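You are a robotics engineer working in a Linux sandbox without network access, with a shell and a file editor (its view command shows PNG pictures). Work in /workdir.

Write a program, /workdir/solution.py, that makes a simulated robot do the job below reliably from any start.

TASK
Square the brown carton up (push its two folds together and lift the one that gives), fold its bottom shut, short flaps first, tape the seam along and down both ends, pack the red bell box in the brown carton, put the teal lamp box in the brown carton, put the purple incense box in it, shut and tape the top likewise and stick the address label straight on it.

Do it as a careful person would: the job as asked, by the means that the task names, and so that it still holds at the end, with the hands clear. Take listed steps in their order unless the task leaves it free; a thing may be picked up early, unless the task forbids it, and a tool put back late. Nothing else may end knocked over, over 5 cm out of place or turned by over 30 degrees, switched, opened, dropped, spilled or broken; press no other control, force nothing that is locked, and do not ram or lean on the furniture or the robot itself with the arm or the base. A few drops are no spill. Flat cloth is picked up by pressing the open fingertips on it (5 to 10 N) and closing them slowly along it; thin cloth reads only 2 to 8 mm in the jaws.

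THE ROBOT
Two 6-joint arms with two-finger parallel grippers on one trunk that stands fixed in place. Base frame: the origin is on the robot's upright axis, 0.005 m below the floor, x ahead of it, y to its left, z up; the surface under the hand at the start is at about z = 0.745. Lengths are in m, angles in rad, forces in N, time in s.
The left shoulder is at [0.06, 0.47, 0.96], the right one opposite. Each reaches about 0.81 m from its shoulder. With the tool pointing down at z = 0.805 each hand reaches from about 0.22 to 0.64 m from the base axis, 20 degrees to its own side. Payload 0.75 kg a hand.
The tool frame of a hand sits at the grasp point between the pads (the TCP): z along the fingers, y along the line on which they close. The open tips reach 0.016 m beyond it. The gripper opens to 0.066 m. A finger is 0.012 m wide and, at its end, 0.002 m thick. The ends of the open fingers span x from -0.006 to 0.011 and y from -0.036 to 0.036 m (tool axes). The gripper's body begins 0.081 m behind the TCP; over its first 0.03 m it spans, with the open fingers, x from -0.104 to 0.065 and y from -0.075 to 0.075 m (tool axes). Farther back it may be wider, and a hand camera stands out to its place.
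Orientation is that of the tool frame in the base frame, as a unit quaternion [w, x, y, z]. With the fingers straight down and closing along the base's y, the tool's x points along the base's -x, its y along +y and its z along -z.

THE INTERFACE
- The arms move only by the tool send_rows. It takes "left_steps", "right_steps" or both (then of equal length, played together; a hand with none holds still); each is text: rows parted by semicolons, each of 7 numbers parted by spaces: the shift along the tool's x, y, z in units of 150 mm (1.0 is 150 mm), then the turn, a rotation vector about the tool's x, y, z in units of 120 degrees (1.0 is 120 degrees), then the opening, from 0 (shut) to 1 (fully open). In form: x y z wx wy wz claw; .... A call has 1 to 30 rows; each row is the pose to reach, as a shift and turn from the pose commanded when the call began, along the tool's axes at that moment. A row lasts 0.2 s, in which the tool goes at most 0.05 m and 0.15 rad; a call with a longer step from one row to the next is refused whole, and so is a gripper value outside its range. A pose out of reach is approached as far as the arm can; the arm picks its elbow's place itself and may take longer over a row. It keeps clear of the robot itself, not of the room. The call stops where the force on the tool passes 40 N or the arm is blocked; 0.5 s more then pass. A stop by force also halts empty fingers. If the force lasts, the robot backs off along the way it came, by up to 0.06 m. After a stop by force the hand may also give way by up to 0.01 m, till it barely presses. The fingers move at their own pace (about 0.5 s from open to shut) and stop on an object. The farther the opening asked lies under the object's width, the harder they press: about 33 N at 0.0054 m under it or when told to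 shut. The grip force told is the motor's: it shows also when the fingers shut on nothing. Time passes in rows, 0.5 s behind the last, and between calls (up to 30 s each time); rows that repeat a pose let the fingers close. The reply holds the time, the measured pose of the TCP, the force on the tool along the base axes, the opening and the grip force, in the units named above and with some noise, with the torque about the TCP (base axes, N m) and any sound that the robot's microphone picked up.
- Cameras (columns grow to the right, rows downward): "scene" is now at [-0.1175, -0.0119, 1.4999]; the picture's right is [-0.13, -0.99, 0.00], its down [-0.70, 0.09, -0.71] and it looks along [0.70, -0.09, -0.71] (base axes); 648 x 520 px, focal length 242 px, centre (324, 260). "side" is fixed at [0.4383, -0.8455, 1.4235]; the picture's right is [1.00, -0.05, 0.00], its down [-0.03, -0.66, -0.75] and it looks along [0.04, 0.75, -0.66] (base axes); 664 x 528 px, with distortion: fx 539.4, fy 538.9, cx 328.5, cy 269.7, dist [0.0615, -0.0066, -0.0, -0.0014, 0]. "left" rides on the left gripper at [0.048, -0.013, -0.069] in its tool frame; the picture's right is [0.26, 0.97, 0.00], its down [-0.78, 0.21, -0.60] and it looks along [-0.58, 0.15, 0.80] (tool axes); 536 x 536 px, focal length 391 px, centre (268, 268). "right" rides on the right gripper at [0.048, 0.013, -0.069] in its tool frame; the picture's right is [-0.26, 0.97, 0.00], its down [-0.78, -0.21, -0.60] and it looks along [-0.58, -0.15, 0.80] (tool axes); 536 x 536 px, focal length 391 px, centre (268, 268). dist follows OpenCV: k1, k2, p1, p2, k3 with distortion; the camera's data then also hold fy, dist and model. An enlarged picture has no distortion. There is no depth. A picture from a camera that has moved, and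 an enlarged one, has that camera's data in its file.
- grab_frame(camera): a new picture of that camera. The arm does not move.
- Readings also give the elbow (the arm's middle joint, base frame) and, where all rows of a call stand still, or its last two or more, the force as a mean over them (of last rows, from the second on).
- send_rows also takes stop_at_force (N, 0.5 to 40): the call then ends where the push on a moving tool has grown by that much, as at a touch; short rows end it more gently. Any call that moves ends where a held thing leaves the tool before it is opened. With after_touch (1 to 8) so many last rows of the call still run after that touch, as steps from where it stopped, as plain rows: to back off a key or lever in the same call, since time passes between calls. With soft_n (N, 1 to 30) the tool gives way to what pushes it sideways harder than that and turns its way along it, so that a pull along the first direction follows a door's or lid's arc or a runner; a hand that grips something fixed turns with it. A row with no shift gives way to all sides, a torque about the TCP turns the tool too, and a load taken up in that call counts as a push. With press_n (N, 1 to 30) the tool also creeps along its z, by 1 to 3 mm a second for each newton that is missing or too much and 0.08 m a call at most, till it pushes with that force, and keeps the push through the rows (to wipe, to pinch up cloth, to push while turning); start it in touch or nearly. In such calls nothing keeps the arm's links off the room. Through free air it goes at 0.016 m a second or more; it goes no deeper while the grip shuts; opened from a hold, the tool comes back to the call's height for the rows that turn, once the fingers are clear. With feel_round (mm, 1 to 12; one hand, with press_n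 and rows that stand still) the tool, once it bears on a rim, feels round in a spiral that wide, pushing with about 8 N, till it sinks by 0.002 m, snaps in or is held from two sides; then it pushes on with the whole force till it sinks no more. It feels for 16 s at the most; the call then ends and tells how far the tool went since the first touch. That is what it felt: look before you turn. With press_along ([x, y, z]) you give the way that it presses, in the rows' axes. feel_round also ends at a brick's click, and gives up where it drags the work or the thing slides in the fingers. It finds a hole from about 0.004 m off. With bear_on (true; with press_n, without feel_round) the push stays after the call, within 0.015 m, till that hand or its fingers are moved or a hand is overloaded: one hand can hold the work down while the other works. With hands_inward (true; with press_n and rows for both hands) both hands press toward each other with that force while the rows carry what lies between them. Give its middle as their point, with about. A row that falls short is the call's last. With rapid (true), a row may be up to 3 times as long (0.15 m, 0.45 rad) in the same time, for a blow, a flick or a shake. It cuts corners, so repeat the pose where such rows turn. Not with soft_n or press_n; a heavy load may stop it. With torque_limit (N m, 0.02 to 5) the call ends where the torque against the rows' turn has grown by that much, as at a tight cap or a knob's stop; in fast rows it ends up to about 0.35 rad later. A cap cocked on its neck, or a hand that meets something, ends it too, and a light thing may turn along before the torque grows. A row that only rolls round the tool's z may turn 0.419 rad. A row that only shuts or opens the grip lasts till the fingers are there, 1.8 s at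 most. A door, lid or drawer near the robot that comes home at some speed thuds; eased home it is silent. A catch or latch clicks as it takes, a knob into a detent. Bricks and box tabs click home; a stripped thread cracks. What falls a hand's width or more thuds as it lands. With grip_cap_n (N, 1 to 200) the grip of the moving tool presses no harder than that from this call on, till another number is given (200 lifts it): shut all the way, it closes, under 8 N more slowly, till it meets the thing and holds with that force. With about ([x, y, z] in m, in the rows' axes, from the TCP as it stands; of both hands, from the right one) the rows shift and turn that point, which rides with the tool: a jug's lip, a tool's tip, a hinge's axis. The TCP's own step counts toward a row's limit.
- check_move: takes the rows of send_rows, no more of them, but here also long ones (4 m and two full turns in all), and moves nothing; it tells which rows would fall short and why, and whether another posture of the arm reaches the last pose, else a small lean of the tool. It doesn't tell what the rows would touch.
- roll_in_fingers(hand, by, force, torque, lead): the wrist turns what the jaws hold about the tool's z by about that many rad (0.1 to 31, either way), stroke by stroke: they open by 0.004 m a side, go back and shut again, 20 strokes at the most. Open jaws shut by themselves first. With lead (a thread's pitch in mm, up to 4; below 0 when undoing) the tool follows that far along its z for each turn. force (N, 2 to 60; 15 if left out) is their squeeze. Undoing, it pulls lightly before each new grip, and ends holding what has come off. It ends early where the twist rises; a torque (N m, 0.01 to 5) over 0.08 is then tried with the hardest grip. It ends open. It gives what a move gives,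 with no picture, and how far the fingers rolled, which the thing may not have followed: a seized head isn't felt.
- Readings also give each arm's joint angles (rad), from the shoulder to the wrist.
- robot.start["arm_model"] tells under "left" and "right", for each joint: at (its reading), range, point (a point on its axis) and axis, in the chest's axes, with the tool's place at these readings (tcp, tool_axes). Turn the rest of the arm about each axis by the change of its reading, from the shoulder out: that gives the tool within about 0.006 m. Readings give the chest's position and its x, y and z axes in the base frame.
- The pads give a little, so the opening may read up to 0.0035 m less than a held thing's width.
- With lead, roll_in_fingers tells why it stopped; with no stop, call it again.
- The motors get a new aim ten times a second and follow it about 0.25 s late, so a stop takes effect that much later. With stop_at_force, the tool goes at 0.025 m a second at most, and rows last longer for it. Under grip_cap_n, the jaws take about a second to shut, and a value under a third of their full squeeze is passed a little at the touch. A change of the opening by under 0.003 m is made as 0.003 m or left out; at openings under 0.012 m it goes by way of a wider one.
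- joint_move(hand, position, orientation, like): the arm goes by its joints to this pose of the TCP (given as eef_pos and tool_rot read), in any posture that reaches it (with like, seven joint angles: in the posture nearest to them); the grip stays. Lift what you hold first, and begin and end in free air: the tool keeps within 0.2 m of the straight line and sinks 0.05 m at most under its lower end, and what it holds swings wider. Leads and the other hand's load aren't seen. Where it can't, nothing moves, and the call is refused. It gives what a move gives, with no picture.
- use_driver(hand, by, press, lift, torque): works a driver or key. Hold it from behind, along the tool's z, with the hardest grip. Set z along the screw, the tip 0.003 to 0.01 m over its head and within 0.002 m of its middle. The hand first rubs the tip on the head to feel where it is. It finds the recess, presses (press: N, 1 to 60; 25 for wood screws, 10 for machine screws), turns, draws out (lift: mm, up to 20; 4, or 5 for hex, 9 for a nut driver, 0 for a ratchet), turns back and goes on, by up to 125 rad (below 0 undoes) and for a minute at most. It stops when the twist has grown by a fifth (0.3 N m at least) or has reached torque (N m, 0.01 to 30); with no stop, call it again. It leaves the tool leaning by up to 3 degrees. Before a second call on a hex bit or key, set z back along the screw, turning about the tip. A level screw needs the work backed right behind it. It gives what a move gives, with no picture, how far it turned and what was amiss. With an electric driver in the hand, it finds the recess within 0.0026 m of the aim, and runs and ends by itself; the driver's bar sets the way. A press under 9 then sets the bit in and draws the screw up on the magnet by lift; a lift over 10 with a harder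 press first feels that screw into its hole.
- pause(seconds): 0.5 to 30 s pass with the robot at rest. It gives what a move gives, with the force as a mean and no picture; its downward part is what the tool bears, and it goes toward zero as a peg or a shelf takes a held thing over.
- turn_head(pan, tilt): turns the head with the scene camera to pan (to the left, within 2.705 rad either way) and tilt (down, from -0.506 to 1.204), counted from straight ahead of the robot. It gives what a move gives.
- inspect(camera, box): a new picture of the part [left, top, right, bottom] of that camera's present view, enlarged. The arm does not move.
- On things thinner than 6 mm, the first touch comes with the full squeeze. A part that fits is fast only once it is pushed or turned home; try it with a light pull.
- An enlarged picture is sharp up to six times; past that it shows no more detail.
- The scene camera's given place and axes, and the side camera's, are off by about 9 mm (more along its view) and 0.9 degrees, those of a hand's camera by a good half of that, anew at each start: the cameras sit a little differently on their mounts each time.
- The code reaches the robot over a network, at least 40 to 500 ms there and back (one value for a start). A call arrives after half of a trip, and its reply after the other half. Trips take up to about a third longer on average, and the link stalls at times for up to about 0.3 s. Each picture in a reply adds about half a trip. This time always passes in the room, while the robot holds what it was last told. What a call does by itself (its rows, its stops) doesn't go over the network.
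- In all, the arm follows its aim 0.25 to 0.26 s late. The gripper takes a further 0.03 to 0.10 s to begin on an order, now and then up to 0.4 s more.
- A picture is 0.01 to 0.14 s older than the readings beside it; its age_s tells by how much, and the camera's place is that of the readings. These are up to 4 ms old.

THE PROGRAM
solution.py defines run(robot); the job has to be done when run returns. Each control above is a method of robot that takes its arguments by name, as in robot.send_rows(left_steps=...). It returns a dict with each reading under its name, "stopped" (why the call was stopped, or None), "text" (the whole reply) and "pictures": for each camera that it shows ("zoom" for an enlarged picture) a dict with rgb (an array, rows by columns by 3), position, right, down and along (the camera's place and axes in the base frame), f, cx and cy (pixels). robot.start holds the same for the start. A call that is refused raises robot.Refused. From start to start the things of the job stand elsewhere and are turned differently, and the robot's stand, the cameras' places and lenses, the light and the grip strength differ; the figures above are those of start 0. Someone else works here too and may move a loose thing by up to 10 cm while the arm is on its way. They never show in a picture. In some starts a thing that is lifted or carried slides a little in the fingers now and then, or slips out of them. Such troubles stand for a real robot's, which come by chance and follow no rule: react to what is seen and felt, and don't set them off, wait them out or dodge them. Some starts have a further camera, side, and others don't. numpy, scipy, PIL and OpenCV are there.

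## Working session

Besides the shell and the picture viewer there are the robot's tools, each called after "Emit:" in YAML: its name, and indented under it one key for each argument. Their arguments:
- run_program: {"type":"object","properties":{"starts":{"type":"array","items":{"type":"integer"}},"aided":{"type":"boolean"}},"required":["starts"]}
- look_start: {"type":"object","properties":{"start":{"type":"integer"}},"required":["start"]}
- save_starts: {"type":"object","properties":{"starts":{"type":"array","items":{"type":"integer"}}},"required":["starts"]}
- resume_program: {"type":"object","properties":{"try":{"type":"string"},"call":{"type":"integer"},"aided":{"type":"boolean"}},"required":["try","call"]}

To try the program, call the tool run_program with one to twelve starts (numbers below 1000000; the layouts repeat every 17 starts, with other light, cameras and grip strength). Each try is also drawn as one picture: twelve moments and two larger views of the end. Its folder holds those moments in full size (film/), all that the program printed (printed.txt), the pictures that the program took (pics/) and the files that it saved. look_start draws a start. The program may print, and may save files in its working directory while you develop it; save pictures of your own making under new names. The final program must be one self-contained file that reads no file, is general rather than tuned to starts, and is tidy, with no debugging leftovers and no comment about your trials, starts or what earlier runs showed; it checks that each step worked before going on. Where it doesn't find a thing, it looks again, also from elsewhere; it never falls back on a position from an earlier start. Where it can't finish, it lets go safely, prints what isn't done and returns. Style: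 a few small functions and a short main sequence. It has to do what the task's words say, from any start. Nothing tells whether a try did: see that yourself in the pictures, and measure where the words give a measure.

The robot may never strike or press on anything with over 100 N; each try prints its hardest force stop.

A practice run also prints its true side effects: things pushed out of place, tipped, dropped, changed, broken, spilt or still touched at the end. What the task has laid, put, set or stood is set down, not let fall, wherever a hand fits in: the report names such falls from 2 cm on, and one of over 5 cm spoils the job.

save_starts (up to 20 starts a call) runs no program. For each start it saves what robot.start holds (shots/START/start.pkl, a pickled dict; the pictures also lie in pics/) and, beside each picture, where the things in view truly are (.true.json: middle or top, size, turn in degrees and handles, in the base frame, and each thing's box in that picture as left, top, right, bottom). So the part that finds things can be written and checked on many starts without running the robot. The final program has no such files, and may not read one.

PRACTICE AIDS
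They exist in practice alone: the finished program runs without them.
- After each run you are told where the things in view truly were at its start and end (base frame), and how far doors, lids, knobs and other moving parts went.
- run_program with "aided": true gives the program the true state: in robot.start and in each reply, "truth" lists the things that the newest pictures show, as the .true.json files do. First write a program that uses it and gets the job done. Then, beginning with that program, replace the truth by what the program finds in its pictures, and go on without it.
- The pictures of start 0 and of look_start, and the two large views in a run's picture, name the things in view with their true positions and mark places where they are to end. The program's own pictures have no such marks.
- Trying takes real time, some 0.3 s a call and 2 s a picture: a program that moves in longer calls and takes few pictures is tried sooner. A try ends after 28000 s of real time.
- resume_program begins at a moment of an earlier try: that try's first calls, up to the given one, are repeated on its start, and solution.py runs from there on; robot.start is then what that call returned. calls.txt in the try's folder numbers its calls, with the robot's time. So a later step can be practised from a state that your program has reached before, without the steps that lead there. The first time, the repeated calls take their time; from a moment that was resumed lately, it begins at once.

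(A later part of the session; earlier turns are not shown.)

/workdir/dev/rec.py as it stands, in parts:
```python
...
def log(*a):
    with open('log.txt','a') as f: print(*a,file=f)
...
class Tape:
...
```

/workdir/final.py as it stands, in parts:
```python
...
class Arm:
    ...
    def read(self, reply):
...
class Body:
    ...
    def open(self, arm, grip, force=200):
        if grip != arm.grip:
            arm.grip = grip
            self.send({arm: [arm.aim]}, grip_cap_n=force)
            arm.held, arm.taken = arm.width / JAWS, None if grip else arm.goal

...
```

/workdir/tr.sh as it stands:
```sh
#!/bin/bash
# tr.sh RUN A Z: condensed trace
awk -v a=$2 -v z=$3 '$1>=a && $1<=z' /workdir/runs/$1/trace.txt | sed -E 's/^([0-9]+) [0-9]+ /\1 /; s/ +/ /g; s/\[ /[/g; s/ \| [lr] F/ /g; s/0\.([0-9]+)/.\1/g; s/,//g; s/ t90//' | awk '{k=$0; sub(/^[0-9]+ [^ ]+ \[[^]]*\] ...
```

```bash
cd /workdir && cat > /tmp/w/sh.py <<'EOF'
import re,sys,collections,numpy as np
D=collections.defaultdict(list)
for f in sys.argv[1:]:
    for l in open(f+'/log.txt'):
        if l.startswith('=='): st=l.split()[1]+l.split()[2]
        m=re.match(r'\[(\d+)\] ([a-z ]+) \[([0-9., ]+)\] moved',l)
        if m: D[st,m[2]].append((max(eval('['+m[3]+']')),f[-2:]+':'+m[1]))
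for k,v in D.items():
    v.sort()
    if v[0][0]<.8: print(*k,len(v),'med',np.median([x[0] for x in v]).round(2),*[f'{a}@{b}' for a,b in v[:5]])
EOF
python3 /tmp/w/sh.py runs/103_* runs/107_*; sed -n '/== 8 pack/,/== 9/p' runs/107_start65/log.txt | cut -c1-140 | sed -n '/purple/,$p'; ./odd.sh 107_start72 | grep -v "^\[1[0-5]\] " | cut -c1-160
```

```text
0survey teal lamp box 30 med 0.84 0.53@54:12 0.67@67:11 0.71@52:11 0.71@65:11 0.72@55:11
0survey order board 30 med 0.81 0.63@59:12 0.67@60:12 0.68@72:12 0.69@60:83 0.69@65:12
0survey flat carton 15 med 0.78 0.59@60:14 0.62@51:14 0.62@58:14 0.63@65:14 0.7@56:13
1square lying carton 41 med 0.86 0.65@72:115 0.68@56:126 0.7@67:99 0.73@55:114 0.74@67:106
2set_square lying carton 15 med 0.85 0.7@72:117 0.72@61:123 0.75@56:128 0.78@51:120 0.8@55:116
2set_square standing carton 30 med 0.83 0.78@56:159 0.79@58:161 0.79@67:159 0.8@55:129 0.8@62:137
3fold_flaps standing carton 45 med 0.8 0.69@56:181 0.69@62:176 0.71@51:200 0.71@52:167 0.72@58:213
4take_gun tape gun 17 med 0.89 0.75@60:211 0.78@52:217 0.79@65:212 0.81@62:209 0.81@67:214
5lay_tape tape gun in the hand 15 med 0.68 0.63@72:221 0.65@62:228 0.66@52:239 0.66@57:232 0.67@58:238
5lay_tape standing carton 15 med 0.8 0.75@59:227 0.75@65:232 0.77@58:239 0.78@51:226 0.79@54:222
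6return_gun tape gun 15 med 0.87 0.65@56:276 0.8@67:274 0.81@62:265 0.81@65:276 0.82@60:278
6return_gun standing carton 15 med 0.67 0.57@58:283 0.6@65:278 0.62@67:276 0.63@57:273 0.65@54:258
7turn_upright order board 15 med 0.82 0.76@56:279 0.78@58:285 0.79@60:281 0.79@62:268 0.79@65:280
7turn_upright lying carton 15 med 0.83 0.55@67:294 0.75@55:279 0.75@65:295 0.76@60:296 0.81@51:280
7turn_upright standing carton 15 med 0.86 0.55@67:318 0.83@57:302 0.84@51:292 0.84@56:306 0.86@53:302
8pack red bell box 68 med 0.94 0.59@67:366 0.67@67:375 0.69@67:361 0.73@67:379 0.74@60:328
8pack standing carton 56 med 0.85 0.78@65:421 0.8@51:346 0.81@51:387 0.81@58:395 0.81@61:392
8pack purple incense box 65 med 0.97 0.77@56:378 0.78@61:360 0.82@53:358 0.85@56:374 0.85@61:364
9fold_flaps standing carton 43 med 0.8 0.71@58:451 0.73@53:435 0.73@59:462 0.74@52:445 0.74@55:397
10take_gun tape gun 26 med 0.88 0.63@56:444 0.77@60:451 0.79@62:443 0.79@65:478 0.8@62:447
11lay_tape tape gun in the hand 17 med 0.72 0.6@72:462 0.61@57:511 0.67@58:476 0.68@52:470 0.68@62:466
11lay_tape standing carton 21 med 0.75 0.56@72:547 0.57@72:535 0.58@72:528 0.58@72:574 0.7@58:477
12return_gun tape gun 13 med 0.89 0.78@65:546 0.8@60:514 0.85@62:504 0.86@52:510 0.88@61:519
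12return_gun standing carton 13 med 0.63 0.55@58:521 0.59@52:512 0.61@54:492 0.62@51:506 0.63@53:505
[394] purple incense box [0.96] moved[-2  3] 2 0.036 err[-2  0] -0 
   chose <lambda> [0, 0, 38, 50] room 6 cpu 0
[398] purple incense box [0.92] moved[0 0] 0 0.036 err[-2  0] -0 
[408] purple incense box [0.99] moved[15 -3] 0 0.036 err[-1 -1] 1 
   chose <lambda> [0, 0, 0, 66] room 48 cpu 0
[412] purple incense box [0.97] moved[0 0] -0 0.036 err[-1 -1] 1 
[421] standing carton [0.78] moved[0 0] -0 91.4 err[0 0 2] 0 90 bbf=90 fbf=90 rbf=90
[427] standing carton [0.82] moved[1 1] -0 91.7 err[ 1 -1  2] 0 90 bbf=90 fbf=90 lbf=90 rbf=90
== 9 fold_flaps call 428 t=1363
## 107_start72
[130] standing [0.85] moved[18 -1] 0 74.1 err[0 -1 2] -1 90
[271] standing [0.65] moved[17 2] 1 88.5 err[0 0 2] -0 90
[288] lying [0.82] moved[3 -5] -1 91.5 err[0 -5] -0 180
[462] tape gun in the hand [0.6, 0.5] moved[8 2] 2 err[-1 1 -1] 1
[528] standing [0.52, 0.58] moved[7 0] 0 89.7 91.2 err[0 -1 2] 0 90
[535] standing [0.57, 0.55] moved[0 0] -0 91.0 err[0 -2 2] 0 90 lw=89
[545] tape gun [0.91] moved[59 -17] -1
[547] standing [0.56, 0.54] moved[0 0] -0 91.0 err[0 -2 2] 0 90 lw=89
[550] tape gun [0.87] moved[59 -18] -1 err[0 -1] 0
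[574] standing [0.58, 0.55] moved[0 0] -0 91.2 err[0 -1 2] 0 90 lw=89
[602] roll:448: heard: rip, snap, rip
[620] tape gun [0.88] moved[11 -1] -13 err[0 0] -0
0:6 1:91 2:116 3:149 4:197 5:218 6:263 7:272 8:301 9:389 10:434 11:458 12:612 13:622 end:648
```

```bash
cd /workdir && sed -n '/== 11 lay/,$p' runs/107_start72/log.txt | cut -c1-130; ./tr.sh 107_start72 458 530 60 | awk '{print $1,$NF}' | grep -o "^[0-9]*\|w[0-9]*" | tr '\n' ' ' | head -c 100; echo; awk '$1>=450 && $1<=610 {n=0; for(i=1;i<=NF;i++) if($i ~ /^w[0-9]+$/){n++; if(n==2 && $i!=l){printf "%s:%s ",$1,$i; l=$i}}}' runs/107_start72/trace.txt
```

```text
== 11 lay_tape call 458 t=1518
[462] tape gun in the hand [0.6, 0.5] moved[8 2] 2 err[-1  1 -1] 1 
[463] standing carton [0.77] moved[0 1] -1 91.5 err[0 0 2] 0 90 bbf=90 btf=90 fbf=90 ftf=90 lbf=90 ltf=90 lw=89 rtf=90
   chose tape_right_half 0 room 10 cpu 0
[465] rips 1 fk 132,-1,-41 -64 true 136,-5,-47 -63 dh 2,0,1 F8,-4,-7
[466] rips 0 fk 129,-1,-5 -71 true 137,-5,-32 -63 dh 0,0,3 F8,-3,-18
[469] lay_tape:525:  heard: snap
[472] standing carton [0.85] moved[5 0] -0 52.2 52.9 err[-1  0  2] 0 90 bbf=90 btf=53 fbf=90 ftf=53 lbf=90 ltf=88 lw=89 rtf=90
[477] standing carton [0.72] moved[0 0] -0 91.1 err[-1  0  2] 0 90 bbf=90 btf=90 fbf=90 ftf=90 lbf=90 ltf=90 lw=89 rtf=90
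[480] tape gun in the hand [0.68] moved[0 1] -1 err[-2  0  2] 2 
[481] standing carton [0.71] moved[0 0] 0 91.1 err[-1  0  2] 0 90 bbf=90 btf=90 fbf=90 ftf=90 lbf=90 ltf=90 lw=89 rtf=90
   chose tape_right_half 0 room 10 cpu 0
[483] rips 1 fk 137,1,-40 -64 true 138,-2,-46 -63 dh -1,0,-1 F11,-9,-6
[484] rips 0 fk 129,-2,-6 -70 true 137,-3,-45 -60 dh -4,0,3 F7,-2,-18
[486] rips 1 fk 110,0,30 -8 true 110,8,25 -8 dh 0,1,-6 F0,-2,-17
[488] rips 7 fk -4,-1,11 -10 true -19,3,13 -14 dh 2,2,-4 F-5,-9,7
[493] rips 4 fk -106,-5,2 -8 true -123,3,4 -13 dh 3,1,-5 F-5,-10,0
   chose tape_left_end [0, -0.07, 35, 38] room 10 cpu 1
[500] rips 0 fk -135,0,-8 65 true -131,12,-11 64 dh 6,2,0 F-2,-14,1
[501] rips 0 fk -132,-1,-10 66 true -129,12,-16 64 dh 7,2,0 F1,16,-10
[502] rips 0 fk -129,-1,-4 68 true -129,12,-17 64 dh 8,2,1 F-3,-15,-1
[503] rips 0 fk -127,0,0 70 true -130,13,-16 65 dh 7,2,2 F-1,-4,0
[504] rips 0 fk -124,-1,2 71 true -131,15,-22 64 dh 9,2,3 F1,9,-4
[505] rips 0 fk -120,-1,7 74 true -130,21,-25 64 dh 10,1,5 F-3,-5,-1
[506] rips 0 fk -118,-1,13 77 true -131,21,-28 64 dh 11,2,5 F-3,-17,1
[507] rips 0 fk -115,-1,22 80 true -132,22,-29 64 dh 12,1,7 F-4,-17,0
[508] rips 0 fk -114,-1,27 82 true -131,21,-29 65 dh 12,1,8 F0,8,-3
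[509] rips 0 fk -111,-3,28 83 true -131,22,-36 64 dh 13,2,9 F0,20,-12
[510] rips 0 fk -110,-2,28 83 true -131,23,-38 63 dh 13,1,9 F-1,23,-12
[511] rips 0 fk -109,-2,28 83 true -131,21,-39 63 dh 13,2,8 F-1,24,-12
[512] rips 0 fk -107,-4,27 84 true -131,20,-45 62 dh 14,2,9 F0,23,-12
[513] rips 0 fk -105,-4,26 83 true -131,24,-47 61 dh 14,1,9 F-1,24,-12
[514] rips 0 fk -104,-4,25 84 true -130,25,-49 61 dh 14,1,9 F0,24,-11
[515] rips 0 fk -139,1,8 80 true -164,24,-56 60 dh 14,1,7 F-2,-22,2
[519] tear_off:501:  heard: snap
[528] standing carton [0.52, 0.58] moved[7 0] 0 89.7 91.2 err[ 0 -1  2] 0 90 btf=90 ftf=90 rbf=90 rtf=90
[535] standing carton [0.57, 0.55] moved[0 0] -0 91.0 err[ 0 -2  2] 0 90 bbf=90 btf=90 fbf=90 ftf=90 lbf=90 ltf=90 lw=89 rtf=90
[538] tape gun in the hand [0.68] moved[12  1] -1 err[-3  1  1] -5 
   chose lower_gun 0 room 24 cpu 0
[545] tape gun [0.91] moved[ 59 -17] -1  
[547] standing carton [0.56, 0.54] moved[0 0] -0 91.0 err[ 0 -2  2] 0 90 bbf=90 btf=90 fbf=90 ftf=90 lbf=90 ltf=90 lw=89 rtf=90
   chose <lambda> 0 room 20 cpu 0
[550] tape gun [0.87] moved[ 59 -18] -1 err[ 0 -1] 0 
   chose <lambda> -12 room 5 cpu 0
[553] tape gun [0.94] moved[0 0] -0 err[ 0 -1] 0 
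[572] tape gun in the hand [0.72] moved[5 3] 0 err[-2  1  1] -1 
[574] standing carton [0.58, 0.55] moved[0 0] -0 91.2 err[ 0 -1  2] 0 90 bbf=90 btf=90 fbf=90 ftf=90 lbf=90 ltf=90 lw=89 rtf=90
   chose tape_right_half 0 room 10 cpu 0
[576] rips 1 fk 135,0,-40 -64 true 137,-3,-48 -62 dh -1,0,0 F9,-6,-4
[577] rips 1 fk 129,-2,-6 -70 true 136,-5,-38 -61 dh -4,0,3 F8,-2,-18
[579] rips 1 fk 109,-1,31 -8 true 110,2,26 -8 dh 1,0,-5 F-1,-2,-16
[581] rips 6 fk -2,-2,11 -10 true -12,1,12 -13 dh 2,1,-4 F-4,-10,6
[586] rips 5 fk -108,-5,2 -9 true -123,0,5 -14 dh 4,1,-3 F-5,-10,-1
   chose tape_left_end [0, -0.07, 35, 38] room 11 cpu 1
[593] rips 0 fk -135,-1,-8 66 true -131,10,-12 64 dh 6,2,0 F-2,-15,1
[594] rips 0 fk -132,-1,-6 67 true -133,9,-14 64 dh 6,1,2 F-1,-1,0
[595] rips 0 fk -129,-2,-7 68 true -132,9,-21 64 dh 7,2,2 F-1,10,-5
[596] rips 0 fk -125,-2,-1 71 true -132,12,-22 64 dh 8,1,4 F-3,-13,1
[597] rips 0 fk -124,-1,3 72 true -134,14,-23 64 dh 8,1,5 F0,8,-3
[598] rips 0 fk -122,-2,6 74 true -132,12,-24 64 dh 9,2,5 F0,11,-5
[599] rips 0 fk -119,-2,11 76 true -132,12,-27 64 dh 10,2,6 F0,11,-5
[600] rips 0 fk -115,-2,20 79 true -133,15,-31 64 dh 12,2,8 F-3,-16,1
[601] rips 1 fk -114,-2,26 82 true -132,16,-30 65 dh 12,1,8 F-2,-4,0
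[602] roll:448:  heard: rip, snap, rip
[602] rips 2 fk -112,-2,-1 83 true -133,14,-59 64 dh 11,1,10 F-3,-10,3
[603] rips 0 fk -141,0,6 79 true -164,16,-52 61 dh 12,2,9 F-3,-21,2
[607] tear_off:501:  heard: snap
== 12 return_gun call 612 t=1953
   chose lower_gun -12 room 5 cpu 0
[620] tape gun [0.88] moved[11 -1] -13 err[0 0] -0 
[621] standing carton [0.65] moved[5 0] -0 91.5 err[ 0 -1  2] 0 90 rbf=90 rtf=90
== 13 stick_label call 622 t=1983
[623] address label [0.82] moved[0 0] -0 err[-1  0] 0 
== end call 648 t=2070
458 459 466 468 469 475 484 486 487 490 492 494 495 496 497 502 504 506 507 509 512 515 517 519 520 
450:w22 466:w24 468:w22 484:w25 486:w22 487:w23 494:w22 502:w23 504:w24 506:w25 507:w26 509:w28 512:w29 515:w28 519:w23 523:w22 542:w12 543:w53 557:w24 559:w22 577:w24 579:w22 585:w23 587:w22 595:w23 597:w24 599:w25 600:w26 601:w27 607:w23 
```

```bash
cd /workdir && cat > /tmp/w/gf.py <<'EOF'
import sys,re; sys.path.insert(0,'/workdir/dev')
from plan import *
for RUN in sys.argv[1:]:
    RUN=RUN.split('/')[-1]; T=Tape(RUN).all; L=open(f'/workdir/runs/{RUN}/log.txt').read(); out=[]
    for part in L.split('chose tape_right_half')[1:]:
        rows=[(int(m[0]),int(m[1]),eval(m[2]),int(m[3]),eval(m[4]),int(m[5])) for m in re.findall(r'\[(\d+)\] rips (\d+) fk (\S+) (\S+) true (\S+) (\S+)',part.split('==')[0])]
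        r=T[rows[0][0]-1][2]; up=[x for x in rows if x[3]<-50][-1]; le=[x for x in rows if x[3]>50]
        out.append(f"G{r['right_grip_force']:.0f} w{r['right_width']*1000:.1f} R:{''.join(str(x[1]) for x in rows if x[3]<-50)} tw{up[5]-up[3]} z{up[4][2]} L:{''.join(str(x[1]) for x in le)} tw{max([x[3]-x[5] for x in le]+[0])}".ljust(44))
    print(RUN[-2:],*out,sep='|')
EOF
python3 /tmp/w/gf.py runs/103_* runs/107_*
```

```text
51|G32 w21.7 R:12 tw1 z-15 L:0120 tw3          |G32 w21.7 R:11 tw2 z-18 L:0110 tw1          
52|G30 w21.7 R:11 tw1 z-9 L:000120 tw4         |G30 w21.7 R:11 tw2 z-14 L:000120 tw3        
53|G28 w21.6 R:12 tw1 z-15 L:0120 tw3          |G28 w21.6 R:111 tw5 z18 L:00120 tw2         
54|G31 w21.6 R:11 tw0 z-11 L:120 tw4           |G31 w21.6 R:11 tw1 z-16 L:000110 tw4        
55|G29 w21.6 R:12 tw2 z-18 L:00120 tw4         |G29 w21.6 R:11 tw6 z-36 L:000120 tw5        
56|G25 w21.6 R:111 tw4 z23 L:000000110 tw10    |G24 w21.6 R:11 tw6 z-29 L:0000000110 tw11   
57|G32 w21.6 R:12 tw3 z-13 L:00120 tw1         |G33 w21.6 R:11 tw3 z-18 L:000120 tw4        
58|G32 w21.7 R:112 tw1 z35 L:0000110 tw3       |G32 w21.7 R:12 tw2 z-17 L:000110 tw3        
59|G32 w21.8 R:11 tw0 z-10 L:000120 tw3        |G32 w21.8 R:11 tw1 z-11 L:000120 tw3        
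60|G32 w21.6 R:111 tw1 z34 L:0000000110 tw9    |G32 w21.8 R:11 tw2 z-16 L:000120 tw3        
61|G21 w21.8 R:11 tw7 z-35 L:000000000110 tw17 |G21 w21.8 R:101 tw10 z5 L:0000000120 tw16   
62|G32 w21.8 R:121 tw1 z27 L:0120 tw3          |G32 w21.8 R:11 tw2 z-19 L:0110 tw4          
65|G22 w21.7 R:11 tw10 z-40 L:0000000110 tw16  |G21 w21.7 R:101 tw10 z2 L:00000000120 tw18  
67|G33 w21.7 R:12 tw1 z-9 L:000120 tw4         
72|G20 w21.8 R:11 tw8 z-33 L:00000000000110 tw16|G20 w21.8 R:10 tw8 z-32 L: tw0              |G20 w21.8 R:10 tw10 z-45 L:0000000000000000 tw23|G20 w21.8 R:11 tw9 z-38 L:00000000120 tw19  
```

```bash
cd /workdir && cat > /tmp/w/gf2.py <<'EOF'
import sys,re; sys.path.insert(0,'/workdir/dev')
from plan import *
Lf,Rt=[],[]
for RUN in sys.argv[1:]:
    RUN=RUN.split('/')[-1]; T=Tape(RUN).all; L=open(f'/workdir/runs/{RUN}/log.txt').read()
    for part in L.split('chose tape_right_half')[1:]:
        rows=[(int(m[0]),int(m[1]),eval(m[2]),int(m[3]),eval(m[4]),int(m[5])) for m in re.findall(r'\[(\d+)\] rips (\d+) fk (\S+) (\S+) true (\S+) (\S+)',part.split('==')[0])]
        w0=T[rows[0][0]-1][2]['right_width']
        for x in rows:
            if abs(x[3])>50: (Lf if x[3]>0 else Rt).append([1000*(T[x[0]][2]['right_width']-w0),x[3]-x[5],*np.subtract(x[4],x[2])])
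for A in map(np.array,(Lf,Rt)):
    e=[-1,.15,.35,.6,1,1.5,2,2.5,3,4,5,6,8]
    for a,b in zip(e,e[1:]):
        m=(A[:,0]>=a)&(A[:,0]<b)
        if m.any(): print(m.sum(),A[m].mean(0).round(1),A[m].std(0).round(1)[1:])
    print()
EOF
python3 /tmp/w/gf2.py runs/103_* runs/107_*; python3 - <<'EOF'
import sys,re; sys.path.insert(0,'/workdir/dev')
from plan import *
G={}
for f in sorted(glob.glob('/workdir/runs/0[89]*/replies.pkl')):
    run=f.split('/')[-2]; s=int(run.split('start')[1])
    if s in G and G[s]>18: continue
    g=sorted(r['right_grip_force'] for _,_,r in Tape(run).all if 'right_grip_force' in r)
    if len(g)>8: G[s]=max(G.get(s,0),round(g[-4]))
print(sorted((g,s) for s,g in G.items()))
EOF
```

```text
58 [ 0.   1.4 -1.7 -4.9 -3.6] [0.9 3.1 9.9 2.5]
46 [ 0.3  2.2 -2.5 -6.  -6.8] [ 0.8  2.7 15.5  2.7]
23 [ 0.5  2.7 -3.9 -5.3 -7.9] [0.9 3.3 9.3 2.5]
14 [  0.8   3.9  -4.4  -5.9 -12.4] [ 0.9  3.1 13.1  3. ]
15 [  1.2   5.9  -7.1  -0.5 -18.8] [ 1.4  3.9 13.9  4. ]
12 [  1.6   7.2  -7.    8.9 -23.5] [ 0.4  2.4 11.7  1.6]
8 [  2.2   9.2 -11.2   9.6 -29.2] [ 1.   2.3 12.7  2.6]
10 [  2.8  11.  -14.4   5.2 -36. ] [ 1.1  2.6 14.2  2.5]
6 [  3.5  13.5 -14.7  10.5 -42.5] [ 1.4  2.8 10.5  4.3]
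14 [  4.5  16.1 -17.7  10.9 -52.4] [ 0.6  2.3 10.6  2.2]
7 [  5.4  18.4 -20.6  18.4 -59.6] [0.9 2.  4.2 3.7]
5 [  6.6  21.4 -24.6  25.4 -70. ] [1.2 1.5 2.6 3.8]

38 [ 0.  -0.7  0.7 -2.1 -3.4] [0.8 1.7 3.5 3.4]
14 [ 0.3 -1.1  2.2 -4.  -4.4] [0.7 1.1 2.5 3. ]
1 [  0.4  -3.    3.   -5.  -10. ] [0. 0. 0. 0.]
3 [  0.7  -4.    5.   -2.7 -15.3] [0.  1.4 1.2 1.2]
2 [  1.2  -5.5   7.   -3.5 -20. ] [0.5 1.  2.5 2. ]
5 [  1.7  -7.6   5.8   0.  -27.8] [1.  1.6 3.7 2.3]
5 [  2.3  -9.8  10.4  -0.4 -34. ] [0.4 3.  1.5 1.8]
1 [  2.8 -10.    8.   -1.  -39. ] [0. 0. 0. 0.]

[(0, 12), (0, 22), (0, 24), (0, 28), (0, 29), (0, 32), (19, 6), (21, 38), (24, 9), (25, 27), (26, 1), (26, 2), (26, 35), (26, 36), (26, 42), (26, 50), (27, 3), (28, 49), (30, 41), (30, 47), (31, 44), (32, 48), (33, 0), (33, 34), (33, 37), (33, 45), (34, 39), (34, 40), (34, 43), (34, 46)]
```

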